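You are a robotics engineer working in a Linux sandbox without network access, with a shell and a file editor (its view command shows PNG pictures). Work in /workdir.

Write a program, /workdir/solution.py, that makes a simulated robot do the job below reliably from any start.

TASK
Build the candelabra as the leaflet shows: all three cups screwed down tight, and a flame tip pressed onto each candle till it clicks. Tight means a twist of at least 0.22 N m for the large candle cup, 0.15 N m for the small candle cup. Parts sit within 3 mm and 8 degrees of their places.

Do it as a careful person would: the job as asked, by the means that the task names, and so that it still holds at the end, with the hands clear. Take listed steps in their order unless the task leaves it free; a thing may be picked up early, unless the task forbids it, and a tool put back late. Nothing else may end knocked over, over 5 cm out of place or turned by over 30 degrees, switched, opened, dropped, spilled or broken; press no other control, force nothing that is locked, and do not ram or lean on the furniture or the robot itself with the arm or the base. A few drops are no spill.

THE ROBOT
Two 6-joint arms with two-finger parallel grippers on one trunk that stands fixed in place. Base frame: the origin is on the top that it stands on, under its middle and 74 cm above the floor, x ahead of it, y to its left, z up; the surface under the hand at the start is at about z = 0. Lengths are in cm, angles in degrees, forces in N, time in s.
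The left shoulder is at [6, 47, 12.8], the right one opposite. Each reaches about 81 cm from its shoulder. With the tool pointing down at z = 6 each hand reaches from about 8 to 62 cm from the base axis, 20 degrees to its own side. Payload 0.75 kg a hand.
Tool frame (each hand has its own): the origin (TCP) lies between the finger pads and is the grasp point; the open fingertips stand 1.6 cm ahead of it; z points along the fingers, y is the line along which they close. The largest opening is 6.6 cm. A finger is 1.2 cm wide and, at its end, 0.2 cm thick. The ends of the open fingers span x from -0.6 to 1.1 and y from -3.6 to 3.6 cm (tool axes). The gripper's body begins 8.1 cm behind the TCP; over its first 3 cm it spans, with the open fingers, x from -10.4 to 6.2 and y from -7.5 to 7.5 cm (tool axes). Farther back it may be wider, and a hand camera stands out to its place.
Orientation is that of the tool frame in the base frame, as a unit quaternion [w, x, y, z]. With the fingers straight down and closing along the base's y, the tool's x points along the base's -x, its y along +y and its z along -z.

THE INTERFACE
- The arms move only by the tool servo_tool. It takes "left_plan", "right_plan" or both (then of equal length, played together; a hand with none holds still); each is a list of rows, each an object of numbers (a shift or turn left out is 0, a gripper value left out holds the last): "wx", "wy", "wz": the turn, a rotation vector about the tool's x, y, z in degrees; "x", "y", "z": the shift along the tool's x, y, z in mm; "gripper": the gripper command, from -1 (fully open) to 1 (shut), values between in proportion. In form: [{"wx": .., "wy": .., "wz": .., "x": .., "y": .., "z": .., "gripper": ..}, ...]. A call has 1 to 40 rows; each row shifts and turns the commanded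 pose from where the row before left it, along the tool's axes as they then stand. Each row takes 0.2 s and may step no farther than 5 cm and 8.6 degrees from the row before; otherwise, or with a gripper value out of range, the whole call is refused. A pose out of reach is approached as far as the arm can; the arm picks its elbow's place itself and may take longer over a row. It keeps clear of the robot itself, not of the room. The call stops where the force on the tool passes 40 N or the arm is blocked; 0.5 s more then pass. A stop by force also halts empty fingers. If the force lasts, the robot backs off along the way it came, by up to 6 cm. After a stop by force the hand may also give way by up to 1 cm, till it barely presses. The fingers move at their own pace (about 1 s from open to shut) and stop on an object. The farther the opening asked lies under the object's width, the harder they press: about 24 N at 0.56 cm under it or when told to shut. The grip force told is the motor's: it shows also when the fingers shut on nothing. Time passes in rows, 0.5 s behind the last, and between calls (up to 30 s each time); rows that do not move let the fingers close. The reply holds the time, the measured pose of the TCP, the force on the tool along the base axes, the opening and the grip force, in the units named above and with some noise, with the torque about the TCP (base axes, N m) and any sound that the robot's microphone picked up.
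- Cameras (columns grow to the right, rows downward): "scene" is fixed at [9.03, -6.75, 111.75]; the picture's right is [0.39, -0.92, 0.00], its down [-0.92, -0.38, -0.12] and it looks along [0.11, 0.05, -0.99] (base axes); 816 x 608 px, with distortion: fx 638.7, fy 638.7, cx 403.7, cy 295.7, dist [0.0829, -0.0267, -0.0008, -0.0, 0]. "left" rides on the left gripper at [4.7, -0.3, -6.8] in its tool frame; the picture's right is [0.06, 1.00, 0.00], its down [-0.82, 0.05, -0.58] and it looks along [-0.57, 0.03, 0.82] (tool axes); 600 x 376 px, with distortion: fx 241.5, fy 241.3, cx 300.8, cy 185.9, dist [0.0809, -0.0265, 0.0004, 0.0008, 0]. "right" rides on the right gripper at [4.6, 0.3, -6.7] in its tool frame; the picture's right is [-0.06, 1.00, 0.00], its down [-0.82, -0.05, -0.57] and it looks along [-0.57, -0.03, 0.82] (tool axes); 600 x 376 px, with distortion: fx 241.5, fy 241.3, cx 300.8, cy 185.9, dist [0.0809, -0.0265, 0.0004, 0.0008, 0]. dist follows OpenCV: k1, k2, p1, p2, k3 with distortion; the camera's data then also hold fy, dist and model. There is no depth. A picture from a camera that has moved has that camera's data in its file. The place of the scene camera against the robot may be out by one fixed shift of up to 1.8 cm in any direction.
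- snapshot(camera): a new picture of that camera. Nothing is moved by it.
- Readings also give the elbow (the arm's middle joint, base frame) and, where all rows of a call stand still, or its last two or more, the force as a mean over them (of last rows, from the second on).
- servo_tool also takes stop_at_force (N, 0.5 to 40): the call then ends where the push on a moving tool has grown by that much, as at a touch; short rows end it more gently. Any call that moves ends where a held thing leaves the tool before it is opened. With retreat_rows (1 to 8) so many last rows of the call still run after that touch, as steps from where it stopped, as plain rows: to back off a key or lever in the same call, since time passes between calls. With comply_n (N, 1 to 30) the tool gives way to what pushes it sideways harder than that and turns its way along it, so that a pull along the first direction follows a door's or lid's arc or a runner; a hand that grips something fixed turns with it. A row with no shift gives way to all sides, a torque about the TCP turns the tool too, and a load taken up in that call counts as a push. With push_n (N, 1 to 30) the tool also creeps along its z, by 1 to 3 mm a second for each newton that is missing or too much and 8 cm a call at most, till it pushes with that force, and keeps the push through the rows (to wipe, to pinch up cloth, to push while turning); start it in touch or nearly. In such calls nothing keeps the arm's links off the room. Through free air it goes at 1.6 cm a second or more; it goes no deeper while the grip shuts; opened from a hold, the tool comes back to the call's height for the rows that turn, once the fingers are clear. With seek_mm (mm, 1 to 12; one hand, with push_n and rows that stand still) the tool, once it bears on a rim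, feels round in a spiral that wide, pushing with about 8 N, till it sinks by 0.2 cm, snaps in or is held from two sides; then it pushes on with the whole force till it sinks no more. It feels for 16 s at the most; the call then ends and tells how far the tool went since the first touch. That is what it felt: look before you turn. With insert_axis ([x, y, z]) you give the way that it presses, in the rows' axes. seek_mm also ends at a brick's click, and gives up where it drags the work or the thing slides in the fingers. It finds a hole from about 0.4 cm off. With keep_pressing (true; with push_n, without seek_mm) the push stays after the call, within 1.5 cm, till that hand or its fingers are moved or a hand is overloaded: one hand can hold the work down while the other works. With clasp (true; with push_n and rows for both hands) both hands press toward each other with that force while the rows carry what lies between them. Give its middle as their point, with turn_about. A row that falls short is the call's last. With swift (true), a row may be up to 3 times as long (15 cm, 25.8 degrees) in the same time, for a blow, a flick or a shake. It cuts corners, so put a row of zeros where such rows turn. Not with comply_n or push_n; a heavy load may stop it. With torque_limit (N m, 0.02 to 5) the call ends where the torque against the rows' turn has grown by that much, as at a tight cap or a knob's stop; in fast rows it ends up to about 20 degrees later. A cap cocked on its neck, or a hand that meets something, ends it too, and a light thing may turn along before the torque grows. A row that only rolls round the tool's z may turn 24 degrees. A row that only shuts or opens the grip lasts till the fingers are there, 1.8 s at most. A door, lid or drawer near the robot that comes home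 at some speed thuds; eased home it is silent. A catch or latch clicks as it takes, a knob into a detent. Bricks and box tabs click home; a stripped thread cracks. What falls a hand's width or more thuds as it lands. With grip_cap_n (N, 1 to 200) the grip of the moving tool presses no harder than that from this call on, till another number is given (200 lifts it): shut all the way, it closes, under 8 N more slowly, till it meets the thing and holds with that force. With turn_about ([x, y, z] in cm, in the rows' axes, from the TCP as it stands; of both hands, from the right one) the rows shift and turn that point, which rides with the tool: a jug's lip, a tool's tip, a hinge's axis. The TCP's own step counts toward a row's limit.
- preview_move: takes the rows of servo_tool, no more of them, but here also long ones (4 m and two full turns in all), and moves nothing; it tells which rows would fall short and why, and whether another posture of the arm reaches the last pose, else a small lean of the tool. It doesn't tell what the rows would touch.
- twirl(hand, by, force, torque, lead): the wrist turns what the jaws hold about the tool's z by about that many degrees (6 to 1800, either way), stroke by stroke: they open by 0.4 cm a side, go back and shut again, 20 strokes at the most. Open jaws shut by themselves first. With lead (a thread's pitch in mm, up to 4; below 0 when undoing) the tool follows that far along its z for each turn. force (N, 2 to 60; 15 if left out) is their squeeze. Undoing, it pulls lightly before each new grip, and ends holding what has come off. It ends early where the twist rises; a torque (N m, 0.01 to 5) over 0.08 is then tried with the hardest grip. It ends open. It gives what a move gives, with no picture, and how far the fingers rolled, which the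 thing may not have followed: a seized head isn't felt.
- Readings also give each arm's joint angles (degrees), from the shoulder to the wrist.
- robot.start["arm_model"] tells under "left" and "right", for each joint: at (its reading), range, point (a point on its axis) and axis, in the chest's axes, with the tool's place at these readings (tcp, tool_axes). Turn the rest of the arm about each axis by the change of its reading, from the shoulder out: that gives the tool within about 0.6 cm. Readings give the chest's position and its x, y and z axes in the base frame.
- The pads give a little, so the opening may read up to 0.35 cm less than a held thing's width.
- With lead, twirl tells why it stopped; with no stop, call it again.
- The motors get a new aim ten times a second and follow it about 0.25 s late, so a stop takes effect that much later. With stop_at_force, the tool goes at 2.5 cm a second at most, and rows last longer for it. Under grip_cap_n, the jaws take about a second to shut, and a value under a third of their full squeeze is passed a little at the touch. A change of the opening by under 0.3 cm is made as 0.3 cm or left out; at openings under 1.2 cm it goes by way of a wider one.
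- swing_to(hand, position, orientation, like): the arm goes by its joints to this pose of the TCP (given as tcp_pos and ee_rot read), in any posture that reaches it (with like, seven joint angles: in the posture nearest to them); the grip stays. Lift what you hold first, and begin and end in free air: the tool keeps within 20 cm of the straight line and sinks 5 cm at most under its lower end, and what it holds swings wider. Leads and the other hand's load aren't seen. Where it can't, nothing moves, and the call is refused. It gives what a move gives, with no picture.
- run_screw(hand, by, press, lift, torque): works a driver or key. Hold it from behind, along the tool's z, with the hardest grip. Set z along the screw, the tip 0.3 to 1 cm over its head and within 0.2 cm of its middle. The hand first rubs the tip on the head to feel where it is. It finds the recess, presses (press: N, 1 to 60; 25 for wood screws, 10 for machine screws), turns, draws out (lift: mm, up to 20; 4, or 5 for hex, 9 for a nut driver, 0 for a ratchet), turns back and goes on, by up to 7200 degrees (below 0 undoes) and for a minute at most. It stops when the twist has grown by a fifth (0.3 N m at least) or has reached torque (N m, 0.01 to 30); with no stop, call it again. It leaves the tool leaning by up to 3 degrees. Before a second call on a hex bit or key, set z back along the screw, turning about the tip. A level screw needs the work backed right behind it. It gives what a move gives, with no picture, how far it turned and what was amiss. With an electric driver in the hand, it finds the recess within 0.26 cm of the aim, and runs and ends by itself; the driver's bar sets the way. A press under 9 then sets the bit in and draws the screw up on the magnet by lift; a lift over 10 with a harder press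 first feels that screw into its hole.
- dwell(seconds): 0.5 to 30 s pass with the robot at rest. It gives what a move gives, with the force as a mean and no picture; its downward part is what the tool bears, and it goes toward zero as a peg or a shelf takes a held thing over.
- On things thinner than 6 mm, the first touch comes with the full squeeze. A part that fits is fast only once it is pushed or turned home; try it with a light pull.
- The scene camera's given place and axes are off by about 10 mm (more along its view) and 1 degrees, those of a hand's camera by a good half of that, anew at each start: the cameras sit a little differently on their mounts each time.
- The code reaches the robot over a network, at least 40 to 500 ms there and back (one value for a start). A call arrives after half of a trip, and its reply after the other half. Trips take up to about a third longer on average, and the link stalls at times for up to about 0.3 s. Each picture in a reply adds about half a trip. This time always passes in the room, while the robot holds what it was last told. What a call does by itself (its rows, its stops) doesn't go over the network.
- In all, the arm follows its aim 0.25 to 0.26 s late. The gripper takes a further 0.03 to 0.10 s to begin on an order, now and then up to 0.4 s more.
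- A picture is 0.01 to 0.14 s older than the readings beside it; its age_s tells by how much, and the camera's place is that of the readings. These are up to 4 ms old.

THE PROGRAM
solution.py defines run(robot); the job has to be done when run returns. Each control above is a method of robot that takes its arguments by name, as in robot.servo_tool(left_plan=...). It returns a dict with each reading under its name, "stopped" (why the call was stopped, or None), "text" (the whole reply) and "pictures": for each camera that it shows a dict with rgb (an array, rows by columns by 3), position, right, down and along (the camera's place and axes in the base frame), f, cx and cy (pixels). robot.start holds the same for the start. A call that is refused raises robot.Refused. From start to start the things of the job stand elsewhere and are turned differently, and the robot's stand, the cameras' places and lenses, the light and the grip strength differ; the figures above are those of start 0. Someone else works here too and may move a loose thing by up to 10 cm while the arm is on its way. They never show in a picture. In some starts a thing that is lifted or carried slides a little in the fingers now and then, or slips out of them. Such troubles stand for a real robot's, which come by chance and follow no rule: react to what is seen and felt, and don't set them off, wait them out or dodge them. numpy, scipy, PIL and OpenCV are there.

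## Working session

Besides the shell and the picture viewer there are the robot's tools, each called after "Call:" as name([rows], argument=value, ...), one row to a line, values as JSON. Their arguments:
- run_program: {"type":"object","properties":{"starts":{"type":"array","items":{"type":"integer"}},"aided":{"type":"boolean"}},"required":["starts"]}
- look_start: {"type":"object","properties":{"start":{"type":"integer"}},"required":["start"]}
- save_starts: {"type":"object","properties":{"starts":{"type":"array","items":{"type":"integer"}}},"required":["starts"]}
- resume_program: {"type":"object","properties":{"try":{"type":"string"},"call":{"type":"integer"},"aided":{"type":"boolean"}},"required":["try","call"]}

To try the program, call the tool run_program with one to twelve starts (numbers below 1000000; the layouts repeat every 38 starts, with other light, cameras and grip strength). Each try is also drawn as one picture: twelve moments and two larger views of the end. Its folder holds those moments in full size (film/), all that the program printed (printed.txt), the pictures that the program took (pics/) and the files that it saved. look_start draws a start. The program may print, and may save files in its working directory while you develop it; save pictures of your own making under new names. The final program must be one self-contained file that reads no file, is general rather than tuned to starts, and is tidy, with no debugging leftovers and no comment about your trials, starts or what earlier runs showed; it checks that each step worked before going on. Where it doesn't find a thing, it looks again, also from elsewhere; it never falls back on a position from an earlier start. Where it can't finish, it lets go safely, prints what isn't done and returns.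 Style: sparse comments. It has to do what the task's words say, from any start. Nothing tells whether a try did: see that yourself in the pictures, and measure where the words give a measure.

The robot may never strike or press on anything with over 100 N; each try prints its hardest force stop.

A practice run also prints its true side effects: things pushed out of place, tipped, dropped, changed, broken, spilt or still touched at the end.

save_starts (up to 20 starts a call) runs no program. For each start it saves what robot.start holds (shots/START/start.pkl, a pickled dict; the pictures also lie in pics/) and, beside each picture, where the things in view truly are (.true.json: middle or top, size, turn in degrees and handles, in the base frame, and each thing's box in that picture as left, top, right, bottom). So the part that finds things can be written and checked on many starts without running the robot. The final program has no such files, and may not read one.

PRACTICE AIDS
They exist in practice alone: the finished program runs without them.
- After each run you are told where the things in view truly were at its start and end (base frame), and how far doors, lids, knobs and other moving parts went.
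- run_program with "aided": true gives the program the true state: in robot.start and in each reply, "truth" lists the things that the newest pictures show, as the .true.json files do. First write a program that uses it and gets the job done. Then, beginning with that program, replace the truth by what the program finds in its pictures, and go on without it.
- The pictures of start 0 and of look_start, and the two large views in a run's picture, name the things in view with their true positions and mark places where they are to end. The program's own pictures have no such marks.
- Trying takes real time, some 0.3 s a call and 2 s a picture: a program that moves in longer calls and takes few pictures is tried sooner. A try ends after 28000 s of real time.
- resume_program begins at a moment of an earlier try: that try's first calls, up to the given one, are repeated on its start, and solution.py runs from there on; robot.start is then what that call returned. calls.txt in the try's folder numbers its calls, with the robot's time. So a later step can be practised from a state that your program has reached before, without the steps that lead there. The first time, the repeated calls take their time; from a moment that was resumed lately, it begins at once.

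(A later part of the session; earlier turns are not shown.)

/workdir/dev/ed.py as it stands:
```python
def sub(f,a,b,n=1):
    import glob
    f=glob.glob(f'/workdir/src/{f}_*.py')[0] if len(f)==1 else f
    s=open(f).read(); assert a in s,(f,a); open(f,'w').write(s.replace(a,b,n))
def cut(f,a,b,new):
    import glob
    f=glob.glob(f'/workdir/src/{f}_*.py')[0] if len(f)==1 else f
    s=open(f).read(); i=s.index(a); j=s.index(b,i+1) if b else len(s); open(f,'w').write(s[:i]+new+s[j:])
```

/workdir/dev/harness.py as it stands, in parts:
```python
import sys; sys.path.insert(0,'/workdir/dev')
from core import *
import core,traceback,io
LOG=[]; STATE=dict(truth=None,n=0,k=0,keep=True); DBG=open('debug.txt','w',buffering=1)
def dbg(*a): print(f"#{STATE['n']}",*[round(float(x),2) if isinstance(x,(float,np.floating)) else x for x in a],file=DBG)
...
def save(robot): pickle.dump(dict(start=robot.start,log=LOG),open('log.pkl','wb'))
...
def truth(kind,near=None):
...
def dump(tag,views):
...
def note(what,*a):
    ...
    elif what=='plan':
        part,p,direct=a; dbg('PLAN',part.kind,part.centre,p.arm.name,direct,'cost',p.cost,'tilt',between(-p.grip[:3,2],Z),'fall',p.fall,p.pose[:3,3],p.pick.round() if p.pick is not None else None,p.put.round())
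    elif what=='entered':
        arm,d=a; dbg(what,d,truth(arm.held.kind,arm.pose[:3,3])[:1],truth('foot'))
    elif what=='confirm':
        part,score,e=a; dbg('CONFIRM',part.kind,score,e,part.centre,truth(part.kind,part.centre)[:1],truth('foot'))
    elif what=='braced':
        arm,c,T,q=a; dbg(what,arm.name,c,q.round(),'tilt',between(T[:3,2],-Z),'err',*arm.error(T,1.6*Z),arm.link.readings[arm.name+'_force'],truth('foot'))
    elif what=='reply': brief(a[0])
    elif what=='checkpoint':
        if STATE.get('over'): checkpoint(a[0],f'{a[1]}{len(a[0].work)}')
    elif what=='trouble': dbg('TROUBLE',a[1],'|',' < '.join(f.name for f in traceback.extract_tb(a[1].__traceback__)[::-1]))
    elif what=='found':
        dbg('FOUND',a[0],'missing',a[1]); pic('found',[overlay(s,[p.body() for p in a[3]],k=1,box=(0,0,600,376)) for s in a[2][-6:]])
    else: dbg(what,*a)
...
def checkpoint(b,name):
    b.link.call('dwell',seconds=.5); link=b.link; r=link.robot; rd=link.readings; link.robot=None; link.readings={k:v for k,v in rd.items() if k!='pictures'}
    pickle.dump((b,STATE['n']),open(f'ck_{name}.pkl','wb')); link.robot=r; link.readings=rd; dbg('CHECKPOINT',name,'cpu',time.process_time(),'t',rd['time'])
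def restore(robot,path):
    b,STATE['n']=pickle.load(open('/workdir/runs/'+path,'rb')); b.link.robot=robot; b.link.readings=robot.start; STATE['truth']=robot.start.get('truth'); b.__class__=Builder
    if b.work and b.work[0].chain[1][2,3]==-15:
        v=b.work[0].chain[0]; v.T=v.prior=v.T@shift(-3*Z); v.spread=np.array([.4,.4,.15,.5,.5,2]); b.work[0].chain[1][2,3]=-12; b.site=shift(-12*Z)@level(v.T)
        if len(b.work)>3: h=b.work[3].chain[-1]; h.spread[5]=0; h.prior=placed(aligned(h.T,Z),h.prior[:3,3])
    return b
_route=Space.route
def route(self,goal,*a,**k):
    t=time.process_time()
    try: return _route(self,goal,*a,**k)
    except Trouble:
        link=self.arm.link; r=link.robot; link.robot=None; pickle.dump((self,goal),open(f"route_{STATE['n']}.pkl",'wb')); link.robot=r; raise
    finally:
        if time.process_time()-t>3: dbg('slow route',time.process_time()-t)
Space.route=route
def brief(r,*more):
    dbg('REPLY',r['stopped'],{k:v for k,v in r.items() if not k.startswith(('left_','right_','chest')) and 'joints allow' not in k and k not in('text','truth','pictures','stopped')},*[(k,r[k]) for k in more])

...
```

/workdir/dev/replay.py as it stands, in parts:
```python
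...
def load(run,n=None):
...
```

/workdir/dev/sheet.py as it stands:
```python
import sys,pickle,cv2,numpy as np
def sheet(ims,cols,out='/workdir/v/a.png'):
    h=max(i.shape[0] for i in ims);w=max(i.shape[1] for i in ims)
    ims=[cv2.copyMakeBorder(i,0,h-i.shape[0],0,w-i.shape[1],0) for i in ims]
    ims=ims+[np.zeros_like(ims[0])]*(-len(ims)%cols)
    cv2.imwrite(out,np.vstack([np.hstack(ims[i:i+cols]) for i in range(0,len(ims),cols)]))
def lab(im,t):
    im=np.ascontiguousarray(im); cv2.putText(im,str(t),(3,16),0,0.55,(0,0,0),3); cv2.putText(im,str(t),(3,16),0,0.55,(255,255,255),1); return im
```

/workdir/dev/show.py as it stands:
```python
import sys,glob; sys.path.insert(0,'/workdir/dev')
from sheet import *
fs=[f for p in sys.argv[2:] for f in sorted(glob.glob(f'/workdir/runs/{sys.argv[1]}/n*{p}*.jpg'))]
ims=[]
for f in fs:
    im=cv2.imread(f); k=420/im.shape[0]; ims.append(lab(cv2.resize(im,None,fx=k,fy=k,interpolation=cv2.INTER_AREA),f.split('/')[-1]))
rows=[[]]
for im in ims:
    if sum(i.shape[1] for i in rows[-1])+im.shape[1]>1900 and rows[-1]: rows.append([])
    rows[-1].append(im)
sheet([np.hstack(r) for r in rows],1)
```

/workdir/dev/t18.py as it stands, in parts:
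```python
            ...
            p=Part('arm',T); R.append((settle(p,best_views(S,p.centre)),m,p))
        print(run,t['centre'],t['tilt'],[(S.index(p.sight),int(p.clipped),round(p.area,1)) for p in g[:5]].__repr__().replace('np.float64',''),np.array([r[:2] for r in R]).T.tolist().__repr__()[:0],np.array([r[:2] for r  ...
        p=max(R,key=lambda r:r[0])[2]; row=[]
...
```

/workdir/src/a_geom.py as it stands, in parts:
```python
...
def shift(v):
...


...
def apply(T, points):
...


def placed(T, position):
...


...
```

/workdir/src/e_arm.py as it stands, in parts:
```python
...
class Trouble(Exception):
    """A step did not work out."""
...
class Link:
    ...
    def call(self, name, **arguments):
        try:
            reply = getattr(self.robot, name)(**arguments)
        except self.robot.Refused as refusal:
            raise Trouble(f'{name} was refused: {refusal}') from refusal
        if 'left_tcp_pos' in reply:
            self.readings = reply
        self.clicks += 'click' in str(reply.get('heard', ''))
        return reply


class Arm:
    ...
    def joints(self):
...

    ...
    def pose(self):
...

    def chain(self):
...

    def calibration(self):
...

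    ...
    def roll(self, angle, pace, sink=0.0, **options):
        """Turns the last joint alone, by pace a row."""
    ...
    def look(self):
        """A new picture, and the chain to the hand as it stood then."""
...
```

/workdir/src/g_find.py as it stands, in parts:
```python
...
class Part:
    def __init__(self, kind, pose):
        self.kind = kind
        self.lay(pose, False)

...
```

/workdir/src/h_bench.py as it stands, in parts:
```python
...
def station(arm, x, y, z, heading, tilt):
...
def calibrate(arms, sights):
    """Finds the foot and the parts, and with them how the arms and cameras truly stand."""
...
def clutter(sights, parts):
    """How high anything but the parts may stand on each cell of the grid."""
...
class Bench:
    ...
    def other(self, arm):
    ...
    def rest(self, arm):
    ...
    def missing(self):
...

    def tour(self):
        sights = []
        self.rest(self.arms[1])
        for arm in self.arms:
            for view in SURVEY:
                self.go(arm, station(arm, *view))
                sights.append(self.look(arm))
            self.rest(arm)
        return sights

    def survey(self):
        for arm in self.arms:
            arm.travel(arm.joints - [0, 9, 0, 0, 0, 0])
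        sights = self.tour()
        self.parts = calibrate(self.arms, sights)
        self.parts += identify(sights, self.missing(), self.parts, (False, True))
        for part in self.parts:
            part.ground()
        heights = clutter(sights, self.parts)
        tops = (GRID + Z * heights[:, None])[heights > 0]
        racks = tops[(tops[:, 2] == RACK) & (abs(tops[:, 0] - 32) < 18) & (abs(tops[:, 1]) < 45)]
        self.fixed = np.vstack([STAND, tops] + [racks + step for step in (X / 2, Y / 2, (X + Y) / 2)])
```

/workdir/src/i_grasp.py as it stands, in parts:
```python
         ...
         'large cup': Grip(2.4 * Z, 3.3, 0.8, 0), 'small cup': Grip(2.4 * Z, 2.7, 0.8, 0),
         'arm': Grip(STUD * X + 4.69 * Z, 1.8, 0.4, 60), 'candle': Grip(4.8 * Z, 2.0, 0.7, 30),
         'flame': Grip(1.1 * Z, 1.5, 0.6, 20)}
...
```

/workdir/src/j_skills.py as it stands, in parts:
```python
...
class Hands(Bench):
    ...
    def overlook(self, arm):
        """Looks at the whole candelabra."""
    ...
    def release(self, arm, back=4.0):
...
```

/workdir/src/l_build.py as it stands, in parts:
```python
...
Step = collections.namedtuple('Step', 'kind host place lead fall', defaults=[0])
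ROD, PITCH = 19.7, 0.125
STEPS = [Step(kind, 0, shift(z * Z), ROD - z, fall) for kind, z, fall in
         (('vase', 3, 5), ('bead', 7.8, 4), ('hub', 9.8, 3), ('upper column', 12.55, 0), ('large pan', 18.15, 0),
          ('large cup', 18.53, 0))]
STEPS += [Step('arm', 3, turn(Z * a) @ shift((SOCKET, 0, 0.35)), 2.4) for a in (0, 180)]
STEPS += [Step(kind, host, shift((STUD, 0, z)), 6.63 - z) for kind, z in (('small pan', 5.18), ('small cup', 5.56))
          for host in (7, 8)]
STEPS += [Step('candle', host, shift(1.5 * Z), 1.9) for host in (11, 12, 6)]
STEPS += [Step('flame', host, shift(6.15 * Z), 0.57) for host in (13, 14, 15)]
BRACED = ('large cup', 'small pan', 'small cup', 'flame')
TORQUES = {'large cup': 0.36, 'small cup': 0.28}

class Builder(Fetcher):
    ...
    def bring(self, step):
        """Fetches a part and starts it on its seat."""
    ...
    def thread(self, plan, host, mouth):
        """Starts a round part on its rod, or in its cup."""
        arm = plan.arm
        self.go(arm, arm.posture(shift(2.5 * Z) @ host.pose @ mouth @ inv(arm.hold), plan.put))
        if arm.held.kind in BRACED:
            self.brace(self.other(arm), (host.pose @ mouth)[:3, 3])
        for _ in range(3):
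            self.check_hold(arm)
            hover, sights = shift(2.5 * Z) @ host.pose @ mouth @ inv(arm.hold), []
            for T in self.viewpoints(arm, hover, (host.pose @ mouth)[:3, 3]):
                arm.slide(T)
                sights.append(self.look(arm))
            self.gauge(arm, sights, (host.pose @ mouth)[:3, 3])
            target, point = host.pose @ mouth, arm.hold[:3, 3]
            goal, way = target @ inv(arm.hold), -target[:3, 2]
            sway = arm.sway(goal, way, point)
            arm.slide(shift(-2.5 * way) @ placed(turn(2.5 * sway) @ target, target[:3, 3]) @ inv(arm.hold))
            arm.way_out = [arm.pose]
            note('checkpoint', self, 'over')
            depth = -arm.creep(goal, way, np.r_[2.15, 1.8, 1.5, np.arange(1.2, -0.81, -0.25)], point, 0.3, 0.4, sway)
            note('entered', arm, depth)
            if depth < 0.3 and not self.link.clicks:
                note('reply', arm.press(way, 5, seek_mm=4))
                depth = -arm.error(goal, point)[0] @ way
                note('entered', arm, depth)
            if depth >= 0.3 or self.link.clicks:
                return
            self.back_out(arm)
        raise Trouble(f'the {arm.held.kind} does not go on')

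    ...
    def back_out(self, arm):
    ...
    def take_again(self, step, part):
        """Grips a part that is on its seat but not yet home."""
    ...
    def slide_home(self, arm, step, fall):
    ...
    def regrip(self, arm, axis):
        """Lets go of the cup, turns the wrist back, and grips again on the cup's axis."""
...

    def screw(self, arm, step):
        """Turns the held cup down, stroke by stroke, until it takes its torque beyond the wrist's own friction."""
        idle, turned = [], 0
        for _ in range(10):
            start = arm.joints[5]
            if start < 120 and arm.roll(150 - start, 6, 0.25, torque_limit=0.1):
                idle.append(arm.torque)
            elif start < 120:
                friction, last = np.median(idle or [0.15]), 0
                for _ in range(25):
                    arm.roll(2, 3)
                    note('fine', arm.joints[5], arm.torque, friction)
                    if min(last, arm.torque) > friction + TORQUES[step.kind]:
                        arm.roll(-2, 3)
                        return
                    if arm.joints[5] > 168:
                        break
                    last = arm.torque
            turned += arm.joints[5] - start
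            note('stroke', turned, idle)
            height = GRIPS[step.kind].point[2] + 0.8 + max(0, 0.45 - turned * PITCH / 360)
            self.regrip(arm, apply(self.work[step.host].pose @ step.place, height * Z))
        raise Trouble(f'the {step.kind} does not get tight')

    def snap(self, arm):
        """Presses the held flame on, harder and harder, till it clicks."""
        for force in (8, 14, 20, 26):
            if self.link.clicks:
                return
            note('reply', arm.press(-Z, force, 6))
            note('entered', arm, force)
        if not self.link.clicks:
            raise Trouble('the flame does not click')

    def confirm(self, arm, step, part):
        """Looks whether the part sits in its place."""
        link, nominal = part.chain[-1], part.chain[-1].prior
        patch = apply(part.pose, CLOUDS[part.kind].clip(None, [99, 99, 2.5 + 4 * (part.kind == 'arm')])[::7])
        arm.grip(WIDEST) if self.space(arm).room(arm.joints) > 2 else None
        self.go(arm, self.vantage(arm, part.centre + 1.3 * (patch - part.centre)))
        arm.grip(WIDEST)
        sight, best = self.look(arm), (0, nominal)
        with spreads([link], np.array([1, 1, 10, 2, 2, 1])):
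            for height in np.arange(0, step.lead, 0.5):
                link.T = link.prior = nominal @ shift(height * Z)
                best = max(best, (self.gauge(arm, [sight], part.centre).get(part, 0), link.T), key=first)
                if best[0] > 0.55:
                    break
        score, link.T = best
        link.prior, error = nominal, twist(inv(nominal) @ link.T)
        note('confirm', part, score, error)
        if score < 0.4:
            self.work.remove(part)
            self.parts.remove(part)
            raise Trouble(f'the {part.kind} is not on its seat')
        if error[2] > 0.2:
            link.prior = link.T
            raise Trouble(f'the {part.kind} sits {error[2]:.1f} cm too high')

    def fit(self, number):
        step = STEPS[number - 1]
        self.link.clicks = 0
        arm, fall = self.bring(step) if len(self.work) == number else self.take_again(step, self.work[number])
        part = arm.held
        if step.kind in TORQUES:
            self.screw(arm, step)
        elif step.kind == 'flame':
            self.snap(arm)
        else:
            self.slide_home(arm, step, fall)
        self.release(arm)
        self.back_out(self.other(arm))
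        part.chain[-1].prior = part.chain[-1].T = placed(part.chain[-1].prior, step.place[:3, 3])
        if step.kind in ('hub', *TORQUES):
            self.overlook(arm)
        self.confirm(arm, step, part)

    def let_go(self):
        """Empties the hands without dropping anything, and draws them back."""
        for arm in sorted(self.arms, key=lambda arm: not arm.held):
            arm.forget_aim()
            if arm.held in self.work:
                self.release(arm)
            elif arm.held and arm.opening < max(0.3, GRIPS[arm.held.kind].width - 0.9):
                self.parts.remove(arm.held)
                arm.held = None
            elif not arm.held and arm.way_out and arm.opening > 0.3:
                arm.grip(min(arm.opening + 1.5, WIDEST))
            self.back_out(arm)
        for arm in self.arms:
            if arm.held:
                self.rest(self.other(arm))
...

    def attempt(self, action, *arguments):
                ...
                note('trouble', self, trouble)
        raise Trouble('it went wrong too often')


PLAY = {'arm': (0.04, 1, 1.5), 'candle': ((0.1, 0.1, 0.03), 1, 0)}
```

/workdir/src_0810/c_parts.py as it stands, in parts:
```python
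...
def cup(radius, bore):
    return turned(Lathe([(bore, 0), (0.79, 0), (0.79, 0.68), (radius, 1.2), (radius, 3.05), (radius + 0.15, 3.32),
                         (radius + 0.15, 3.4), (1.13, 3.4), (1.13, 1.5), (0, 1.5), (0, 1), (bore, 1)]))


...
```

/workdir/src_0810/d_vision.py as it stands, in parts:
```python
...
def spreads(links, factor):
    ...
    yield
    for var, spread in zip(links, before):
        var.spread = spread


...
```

```bash
cd /workdir/runs/041_start14; awk -F'[# ]' '$2>=1306 && $2<=1562' debug.txt | grep -vE "^#[0-9]+   c|CHECKPOINT|stuck|down" | sed 's/array//g; s/np.float64//g' | sed -E 's/gauge( [a-z]{1,2}[0-9]+){6}/gauge/' | cut -c1-250; cd /workdir; python3 dev/show.py 041_start14 gauge_candle
```

```text
#1306 PLAN candle [ 43.28 -35.49   3.36] right True cost 0.76 tilt 35.0 fall 0.0 [28.21  5.92 17.22] [   8.   31.   85.   19.   90. -143.] [ 66.  20.  69.   7.  54. -10.]
#1312 resight candle 0.79 [ 43.05 -35.37   3.36] tilt 0.05 [([43.5, -34.9, 3.4], 134.0, 0)]
#1316 resight candle 0.76 [ 43.13 -35.42   3.36] tilt 0.05 [([43.5, -34.9, 3.4], 134.0, 0)]
#1322 reached -0.01 (([ 0.03, -0.08, -0.04]), ([-0.02, -0.13,  0.11]))
#1329 hold candle [0.77 0.75 0.7 ] open 1.86 [-0.04 -0.01 -0.08 -0.22  0.47  0.15]
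#1332 hold candle [0.66 0.63 0.59] open 1.86 [-0.04  0.01  0.05 -0.06  0.63  0.04]
#1339 gauge uc73 a80 lc86 a54 lp82 sp49 h75 foot [-0.18  0.13  0.13  0.24  0.29 -1.21] held [0.81, 0.7] [ 0.    0.   -0.    0.11  0.02 -0.08] doubt [0.5  1.18 0.38]
#1355 entered 0.65 [([27.9, 6.0, 21.6], 60.0, 4)] [([20.8, 10.3, 9.9], 2.0, 0)]
#1376 gauge sp0 uc77 a70 lc83 a82 lp63 sp86 h77 foot [-0.05 -0.05  0.07 -0.35 -0.24  0.09]
#1376 CONFIRM candle 0.78 [-0.02 -0.    0.11 -0.31  0.27 -0.  ] [27.86  5.88 20.73] [([27.8, 6.2, 20.7], 63.0, 1)] [([20.8, 10.3, 9.9], 2.0, 0)]
#1377 PLAN candle [ 23.03 -37.78   3.36] right True cost 1.37 tilt 45.0 fall 0.0 [13.75 14.24 17.24] [ 65.   1. 139. -34.  74. 154.] [82. 24. 67.  7. 43. -9.]
#1379 resight candle 0.67 [ 23.11 -37.81   3.36] tilt 0.02 [([23.4, -37.4, 3.4], 114.0, 0)]
#1383 resight candle 0.64 [ 23.06 -37.85   3.36] tilt 0.05 [([23.4, -37.4, 3.4], 114.0, 0)]
#1389 reached -0.04 (([-0.06,  0.01,  0.03]), ([0.04, 0.12, 0.07]))
#1396 hold candle [0.57 0.55 0.49] open 1.82 [ 0.04 -0.   -0.14 -0.08 -0.45  0.08]
#1399 hold candle [0.84 0.81 0.76] open 1.82 [ 0.02  0.    0.    0.04  0.24 -0.04]
#1409 gauge sp50 uc0 a0 lc86 a0 lp39 sp0 h0 foot [ 0.28 -0.07  0.14  0.08 -0.62 -0.03] held [0.84, 0.84] [ 0.    0.   -0.    0.05 -0.03 -0.05] doubt [1.08 1.57 0.45]
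#1424 entered -0.2 [([13.6, 14.1, 22.5], -88.0, 1)] [([20.8, 10.3, 9.9], 2.0, 0)]
#1425 STOP servo_tool stopped in row 2 (right hand): it sank and bears again, or is held from two sides; the commanded pose is now the measured one
#1425 REPLY stopped in row 2 (right hand): it sank and bears again, or is held from two sides; the commanded pose is now the measured one {'time': 2218.3, 'the right tool went since the first touch': [0.13, 0.19, -1.78], 'stopped in row 2 (right hand
#1425 entered 1.62 [([13.7, 14.4, 20.7], -88.0, 3)] [([20.8, 10.3, 9.9], 2.0, 0)]
#1451 gauge sp86 uc59 a72 c89 lc82 a0 lp80 sp0 h0 foot [-0.11  0.08  0.14  0.28 -0.19 -0.47]
#1451 CONFIRM candle 0.89 [-0.03 -0.    0.11  0.3   0.38  0.  ] [13.84 14.01 20.74] [([13.7, 14.3, 20.7], -88.0, 1)] [([20.8, 10.3, 9.9], 2.0, 0)]
#1452 PLAN candle [ 29.05 -47.58   3.36] right True cost 1.21 tilt 45.0 fall 0.0 [20.94  9.94 20.18] [ 27.   8. 129. -32.  78. 154.] [75. 17. 73.  5. 43. -6.]
#1455 resight candle 0.8 [ 29.06 -47.57   3.36] tilt 0.05 [([29.5, -47.1, 3.4], 12.0, 0)]
#1459 resight candle 0.68 [ 29.04 -47.54   3.36] tilt 0.02 [([29.5, -47.1, 3.4], 12.0, 0)]
#1465 reached -0.08 (([0.02, 0.06, 0.04]), ([ 0.21, -0.11,  0.09]))
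#1472 hold candle [0.73 0.72 0.68] open 1.86 [-0.03 -0.   -0.14 -0.14  0.48  0.14]
#1475 hold candle [0.76 0.73 0.69] open 1.86 [ 0.03 -0.   -0.03 -0.11 -0.28  0.11]
#1481 gauge sp59 uc0 a0 c83 lc88 a0 lp79 sp0 h0 foot [-0.01 -0.19  0.29 -0.06 -0.3   0.52] held [0.84, 0.72] [ 0.    0.    0.    0.07  0.07 -0.07] doubt [0.67 0.8  0.32]
#1498 entered 0.27 [([20.8, 10.1, 25.2], -158.0, 1)] [([20.8, 10.3, 9.9], 2.0, 0)]
#1499 REPLY None {'time': 2335.8, 'the right tool went since the first touch': [0.02, -0.1, -0.09]}
#1499 entered 1.92 [([20.8, 10.1, 23.6], -158.0, 3)] [([20.8, 10.2, 9.9], 2.0, 0)]
#1507 gauge sp79 uc91 a77 c77 c83 lc77 a70 lp85 sp81 h81 foot [-0.04  0.18  0.12  0.07  0.12 -0.56]
#1507 CONFIRM candle 0.83 [ 0.01 -0.03  0.14  0.34  0.21 -0.  ] [20.93 10.01 23.65] [([20.8, 10.2, 23.6], -153.0, 0)] [([20.8, 10.2, 9.9], 2.0, 0)]
#1508 PLAN flame [21.32 34.64  3.7 ] left True cost 1.61 tilt 15.0 fall 0.0 [28.1   5.95 23.49] [-29.  -9. 141. -10.  61. -37.] [ -58.   13.   70.   -7.   87. -149.]
#1511 resight flame 0.84 [21.43 34.82  3.7 ] tilt 0.02 [([21.0, 34.9, 3.7], -73.0, 0)]
#1515 resight flame 0.84 [21.43 34.81  3.7 ] tilt 0.02 [([21.0, 34.9, 3.7], -73.0, 0)]
#1521 reached -0.01 (([0.01, 0.01, 0.01]), ([ 0.16, -0.03, -0.18]))
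#1528 hold flame [0.8  0.76 0.75] open 1.38 [-0.1   0.01 -0.04  0.16  0.36  0.04]
#1539 braced right 3.74 [ 88.  30.  99. -66.  23. 135.] tilt 45.0 err [ 0.16 -0.59 -0.17] [-1.81  0.8  -0.34] [-1.1, -6.6, 12.8] [([20.8, 10.2, 9.9], 2.0, 0)]
#1540 hold flame [0.67 0.58 0.56] open 1.38 [-0.05  0.01  0.11  0.65 -0.64  0.16]
#1546 gauge sp0 uc66 a0 c0 c72 lc86 a54 lp68 sp50 h53 foot [ 0.01  0.29  0.07 -0.04 -0.3   0.94] held [0.82, 0.74] [ 0.08 -0.02 -0.18 -0.71  0.35 -0.05] doubt [0.88 1.28 0.56]
#1560 entered -0.01 [([28.0, 6.2, 25.5], 5.0, 0)] [([20.8, 10.3, 9.9], 2.0, 0)]
#1561 STOP servo_tool stopped in row 2 (left hand): it sank and bears again, or is held from two sides; the commanded pose is now the measured one
#1561 SOUND heard snap
#1561 REPLY stopped in row 2 (left hand): it sank and bears again, or is held from two sides; the commanded pose is now the measured one {'time': 2430.5, 'the left tool went since the first touch': [0.1, -0.21, -0.62], 'heard': 'snap', 'stopped in ro
#1561 entered 0.61 [([28.1, 6.0, 24.8], 5.0, 2)] [([20.8, 10.3, 9.9], 2.0, 0)]
#1562 REPLY None {'time': 2432.4}
#1562 entered 8 [([28.3, 5.8, 24.8], 6.0, 2)] [([20.8, 10.3, 9.9], 2.0, 0)]
```

View /workdir/v/a.png

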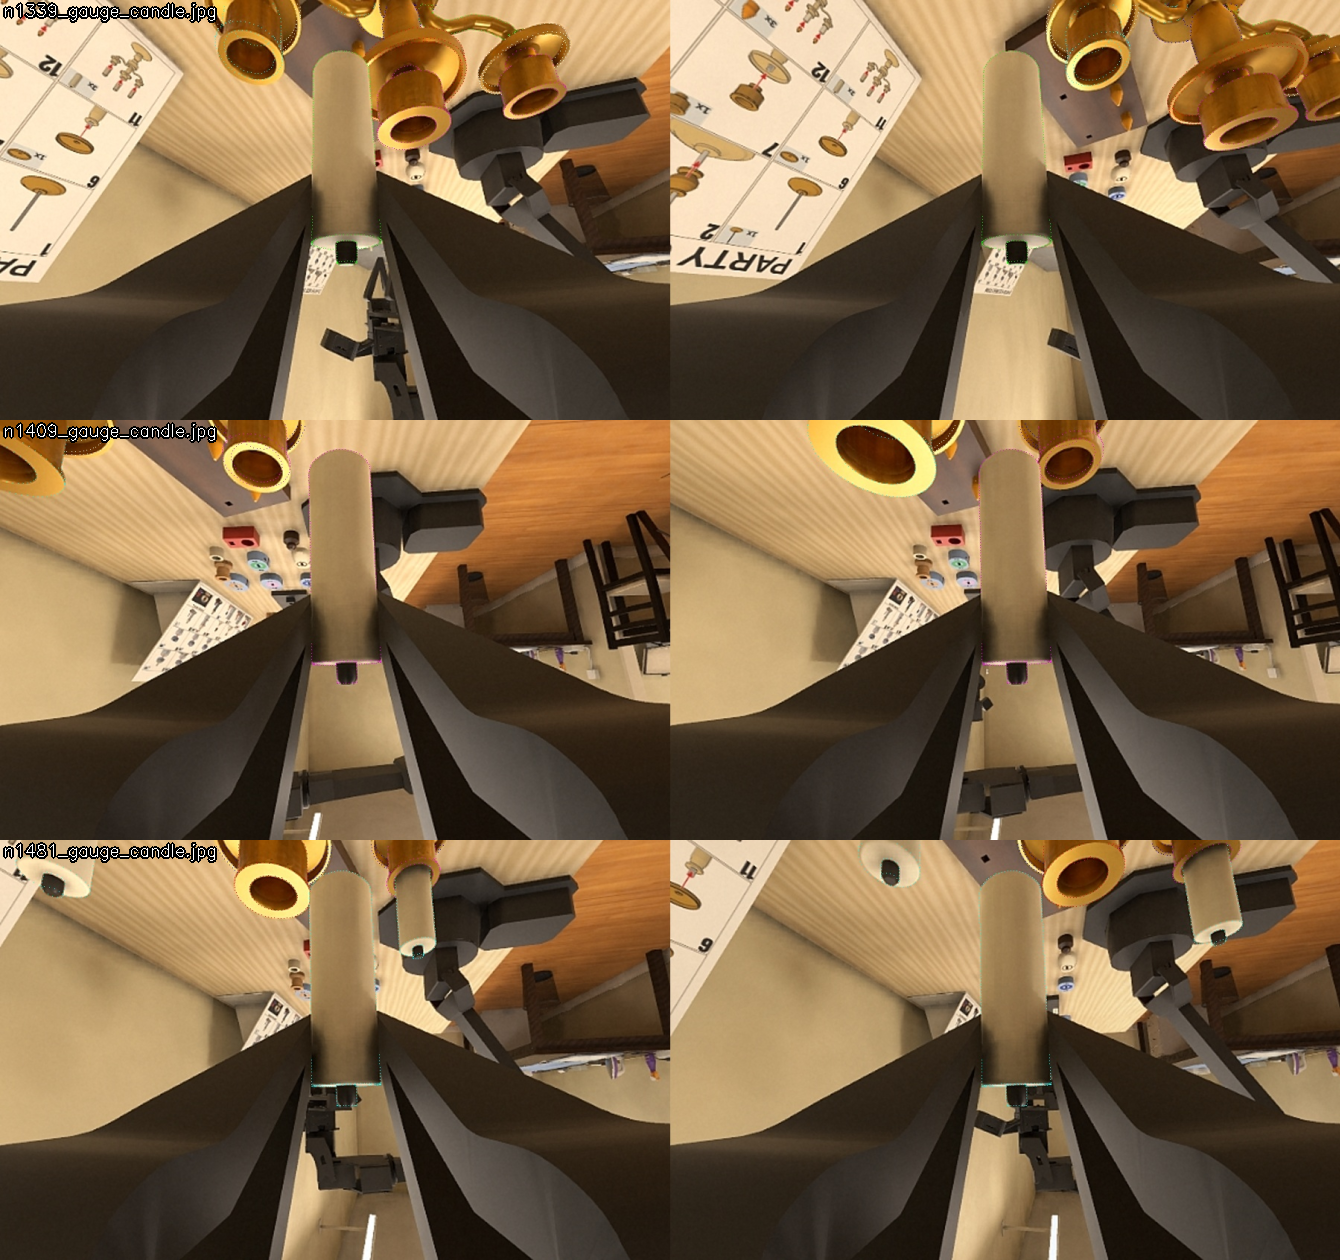

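```bash
cd /workdir; grep -E "fine|CONFIRM large cup" runs/035_start14/debug.txt | cut -c1-200 | tr '\n' ';'; echo; cat > /tmp/e.py <<'E'
import sys; sys.path.insert(0,'/workdir/dev')
from ed import *
sub('d',"""    yield
    for var, spread in zip(links, before):
        var.spread = spread""","""    try:
        yield
    finally:
        for var, spread in zip(links, before):
            var.spread = spread""")
sub('e',"self.clicks += 'click' in str(reply.get('heard', ''))","self.clicks += any(sound in str(reply.get('heard')) for sound in ('click', 'snap'))")
sub('c',"(1.13, 1.5), (0, 1.5)","(1.13, 1.62), (0, 1.62)")
sub('i',"'candle': Grip(4.8 * Z, 2.0, 0.7, 30)","'candle': Grip(3.9 * Z, 2.0, 0.6, 25)")
sub('l',"Step('candle', host, shift(1.5 * Z), 1.9)","Step('candle', host, shift(1.62 * Z), 1.78, 0.3)")
sub('l',"(('small pan', 5.18), ('small cup', 5.56))","(('small pan', 5.21), ('small cup', 5.59))")
sub('l',"shift((SOCKET, 0, 0.35)), 2.4)","shift((SOCKET, 0, 0.3)), 2.45)")
sub('l',"TORQUES = {'large cup': 0.36, 'small cup': 0.28}","TORQUES = {'large cup': 0.22, 'small cup': 0.15}\nPLAY = {'arm': (0.04, 1, 1.5), 'candle': ((0.1, 0.1, 0.03), 1, 0)}")
sub('g',"        self.kind = kind\n","        self.kind, self.fast = kind, False\n")
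cut('l','    def screw(self','    def snap(self','''    def tighten(self, arm, needed):
        """Turns on by little steps. True once the wrist's torque is well over what is needed, or stays over it."""
        torques = [0]
        while len(torques) < 30 and arm.joints[5] < 168:
            arm.roll(2, 3)
            torques.append(arm.torque)
            note('fine', arm, needed)
            if min(torques[-2:]) > needed + 0.14 or sum(torque > needed + 0.06 for torque in torques) >= 12:
                arm.roll(-2, 3)
                return True
        return False

    def screw(self, arm, step):
        """Turns the held cup down, stroke by stroke, until it takes its torque beyond the wrist's own friction."""
        idle, turned = [], 0
        for _ in range(10):
            start = arm.joints[5]
            if start < 120 and arm.roll(150 - start, 12 if turned < 950 else 6, 0.25, torque_limit=0.1):
                idle.append(arm.torque)
            elif start < 120 and self.tighten(arm, TORQUES[step.kind] + np.median(idle or [0.15])):
                return
            turned += arm.joints[5] - start
            note('stroke', turned, idle)
            height = GRIPS[step.kind].point[2] + 0.8 + max(0, 0.45 - turned * PITCH / 360)
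            self.regrip(arm, apply(self.work[step.host].pose @ step.place, height * Z))
        raise Trouble(f'the {step.kind} does not get tight')

''')
cut('l','    def fit(self, number)','    def let_go','''    def fit(self, number):
        """Does one step of the leaflet, or what is left of it."""
        step, arm = STEPS[number - 1], self.arms[int(self.site[1, 3] < 0)]
        self.link.clicks = 0
        if len(self.work) == number or not self.work[number].fast:
            arm, fall = self.bring(step) if len(self.work) == number else self.take_again(step, self.work[number])
            if step.kind in TORQUES:
                self.screw(arm, step)
            elif step.kind == 'flame':
                self.snap(arm)
            else:
                self.slide_home(arm, step, fall)
            arm.held.fast = step.kind in ('flame', *TORQUES)
            self.release(arm)
            self.back_out(self.other(arm))
        part = self.work[number]
        part.chain[-1].prior = part.chain[-1].T = placed(part.chain[-1].prior, step.place[:3, 3])
        if step.kind in ('hub', *TORQUES):
            self.overlook(arm)
        self.confirm(arm, step, part)

''')
sub('l',"""            link.prior = link.T
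            raise""","""            link.prior, part.fast = link.T, False
            raise""")
cut('l',"\n\nPLAY = {'arm': (0.04, 1, 1.5), 'candle': ((0.1, 0.1, 0.03), 1, 0)}\n" if 0 else "        raise Trouble('it went wrong too often')",None,'''        raise Trouble('it went wrong too often')


def run(robot):
    builder, done = Builder(robot), 0
    try:
        builder.survey()
        note('checkpoint', builder, 'survey')
        builder.attempt(builder.prepare)
        for number in range(1, len(STEPS) + 1):
            note('checkpoint', builder, 'step')
            builder.attempt(builder.fit, number)
            done = number
    except Trouble as trouble:
        print(f'Giving up: {trouble}. Not fitted: {", ".join(step.kind for step in STEPS[done:])}.')
        with contextlib.suppress(Trouble):
            builder.let_go()
    for arm in builder.arms:
        with contextlib.suppress(Trouble):
            builder.rest(arm)
    if done == len(STEPS):
        print('The candelabra is built.')
''')
sub('h',"""        sights = self.tour()
        self.parts = calibrate(self.arms, sights)
""","""        for count in range(3):
            try:
                sights = self.tour(count)
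                self.parts = calibrate(self.arms, sights)
                break
            except Trouble as trouble:
                print(f'Trouble: {trouble}.')
                for var in self.arms[0].calibration() + self.arms[1].calibration():
                    var.T = var.prior
        else:
            raise Trouble('the bench could not be made out')
""")
sub('h',"def tour(self):","def tour(self, higher):")
sub('h',"self.go(arm, station(arm, *view))\n                sights.append(self.look(arm))\n            self.rest","self.go(arm, station(arm, *np.add(view, [0, 0, 1.5 * higher, 0, 0])))\n                sights.append(self.look(arm))\n            self.rest")
sub('/workdir/dev/harness.py',"    elif what=='reply'","    elif what=='fine': arm,n=a; dbg('  f',arm.joints[5],arm.torque,n,[t[1:] for t in truth(arm.held.kind,arm.pose[:3,3])[:1]+truth('foot')+truth('hub')])\n    elif what=='reply'")
sub('/workdir/dev/harness.py',"'t',rd['time'])","'t',rd['time'],time.strftime('%H:%M'),'MB',resource.getrusage(0).ru_maxrss//1024)")
sub('/workdir/dev/harness.py',"import core,","import resource,core,")
sub('/workdir/dev/harness.py',"    return b\n_route","    for p in b.parts: p.__dict__.setdefault('fast',False)\n    return b\n_route")
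E
python3 /tmp/e.py; tail -32 src/l_build.py | head -12; python3 - <<'E'
import json
d=json.load(open('/workdir/shots/14/pics/000_scene.true.json')); print(len(d),[t['name'] for t in d][14:]); print(d[-1],d[-2]); print([t for t in d if t['name']=='candle arm'])
E
cat dev/replay.py | head -30
```

```text
#573 fine 24.6 0.26 0.17;#574 fine 26.6 0.26 0.17;#575 fine 28.2 0.42 0.17;#576 fine 30.2 0.47 0.17;#577 fine 32.1 0.5 0.17;#578 fine 34.2 0.44 0.17;#579 fine 36.2 0.49 0.17;#580 fine 38.2 0.51 0.17;#581 fine 40.0 0.57 0.17;#582 fine 41.8 0.57 0.17;#596 CONFIRM large cup 0.76 [-0.    0.01  0.04 -0.29 -0.19 -0.  ] [20.79  9.61 20.42] [([20.6, 9.6, 20.3], -91.0, 0)] [([20.6, 9.6, 9.9], 4.0, 0)];
    def attempt(self, action, *arguments):
        for count in range(6):
            try:
                if count:
                    self.let_go()
                    self.search()
                return action(*arguments)
            except Trouble as trouble:
                print(f'Trouble: {trouble}.')
                note('trouble', self, trouble)
        raise Trouble('it went wrong too often')

import sys; sys.path.insert(0,'/workdir/dev')
from core import *
class FakeLink:
    def __init__(s,start): s.readings=start; s.entry=None
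    def call(s,name,**k): return {'pictures':{s.entry['cam']:s.entry['pic']}}
def load(run,n=None):
    d=pickle.load(open(f'/workdir/runs/{run}/log.pkl','rb')); link=FakeLink(d['start'])
    arms={'left':Arm(link,'left',1),'right':Arm(link,'right',-1)}; S=[]
    for e in d['log'][:n]:
        link.entry=e; link.readings=e['state']; s=arms[e['cam']].look(); s.arm=arms[e['cam']]; s.entry=e
        o=arms['right' if e['cam']=='left' else 'left']; s.bodies.append(o.body()); S.append(s)
    return d,arms,S
RUNS=['012_start%d'%k for k in (3,10,18,27,32,39)]Traceback (most recent call last):
  File "<stdin>", line 2, in <module>
TypeError: string indices must be integers, not 'str'
```

```bash
cd /workdir; cat > /tmp/e.py <<'E'
import sys; sys.path.insert(0,'/workdir/dev')
from ed import *
sub('l',"            note('checkpoint', self, 'over')\n","")
sub('/workdir/dev/harness.py',"        if STATE.get('over'): checkpoint(a[0],f'{a[1]}{len(a[0].work)}')","""        if a[1]=='survey':
            save(a[0].link.robot); LOG.clear(); STATE['keep']=False; dbg('SURVEY missing',a[0].missing(),[(p.kind,p.centre) for p in a[0].parts if p.kind in ('foot','arm')])
        checkpoint(a[0],'survey' if a[1]=='survey' else str(len(a[0].work)-1))""")
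sub('/workdir/dev/harness.py',"dbg('FOUND',a[0],'missing',a[1]);","dbg('FOUND',a[0],'missing',a[1]); dump('found',a[2]) if STATE.get('lost',0)<4 and (a[0] or a[1]) else 0; STATE['lost']=STATE.get('lost',0)+bool(a[0] or a[1]);")
E
python3 /tmp/e.py; cat > solution.py <<'E'
import sys; sys.path.insert(0,'/workdir/dev')
import harness
def run(robot):
    harness.STATE.update(creep=('arm','flame','candle'),dump=('found','gauge_small pan','gauge_flame'))
    try: harness.run(robot)
    except Exception: harness.dbg(harness.traceback.format_exc()); print('crashed')
E
cp solution.py dev/whole.py
cat > /tmp/z.py <<'E'
import sys,resource; sys.path.insert(0,'/workdir/dev')
print(resource.getrusage(0).ru_maxrss//1024)
from replay import *
print(resource.getrusage(0).ru_maxrss//1024)
d,arms,S=load('012_start10',22); print(resource.getrusage(0).ru_maxrss//1024); parts=calibrate(list(arms.values()),S);print(resource.getrusage(0).ru_maxrss//1024,time.process_time()); H=clutter(S,parts)
print(resource.getrusage(0).ru_maxrss//1024,time.process_time())
E
python3 /tmp/z.py; python3 - <<'E'
import json
d=json.load(open('/workdir/shots/14/pics/000_scene.true.json')); print(list(d)); d=d['things']; print(len(d),[t['name'] for t in d][14:]); print(d[-1],d[-2]); print([t for t in d if t['name']=='candle arm'])
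E
```

```text
10
99
179
251 47.327047025
251 47.622578058
['time_s', 'things']
16 ['small candle cup', 'small candle cup']
{'name': 'small candle cup', 'centre': [45.1, -12.7, 1.7], 'size': [2.9, 2.9, 3.4], 'yaw': 12.0, 'tilt': 0, 'foot_top_z': [0.0, 3.4], 'box': [387, 164, 406, 187]} {'name': 'small candle cup', 'centre': [35.9, -40.5, 1.7], 'size': [2.9, 2.9, 3.4], 'yaw': -82.0, 'tilt': 0, 'foot_top_z': [0.0, 3.4], 'box': [568, 202, 590, 225]}
[{'name': 'candle arm', 'centre': [42.6, 7.1, 0.7], 'size': [7.7, 1.8, 6.6], 'yaw': -82.0, 'tilt': 90, 'foot_top_z': [-0.5, 1.9], 'box': [247, 188, 299, 218]}, {'name': 'candle arm', 'centre': [27.2, 0.8, 1.5], 'size': [7.7, 1.8, 6.6], 'yaw': -155.0, 'tilt': 29, 'foot_top_z': [-3.3, 6.3], 'box': [302, 264, 334, 312]}]
```

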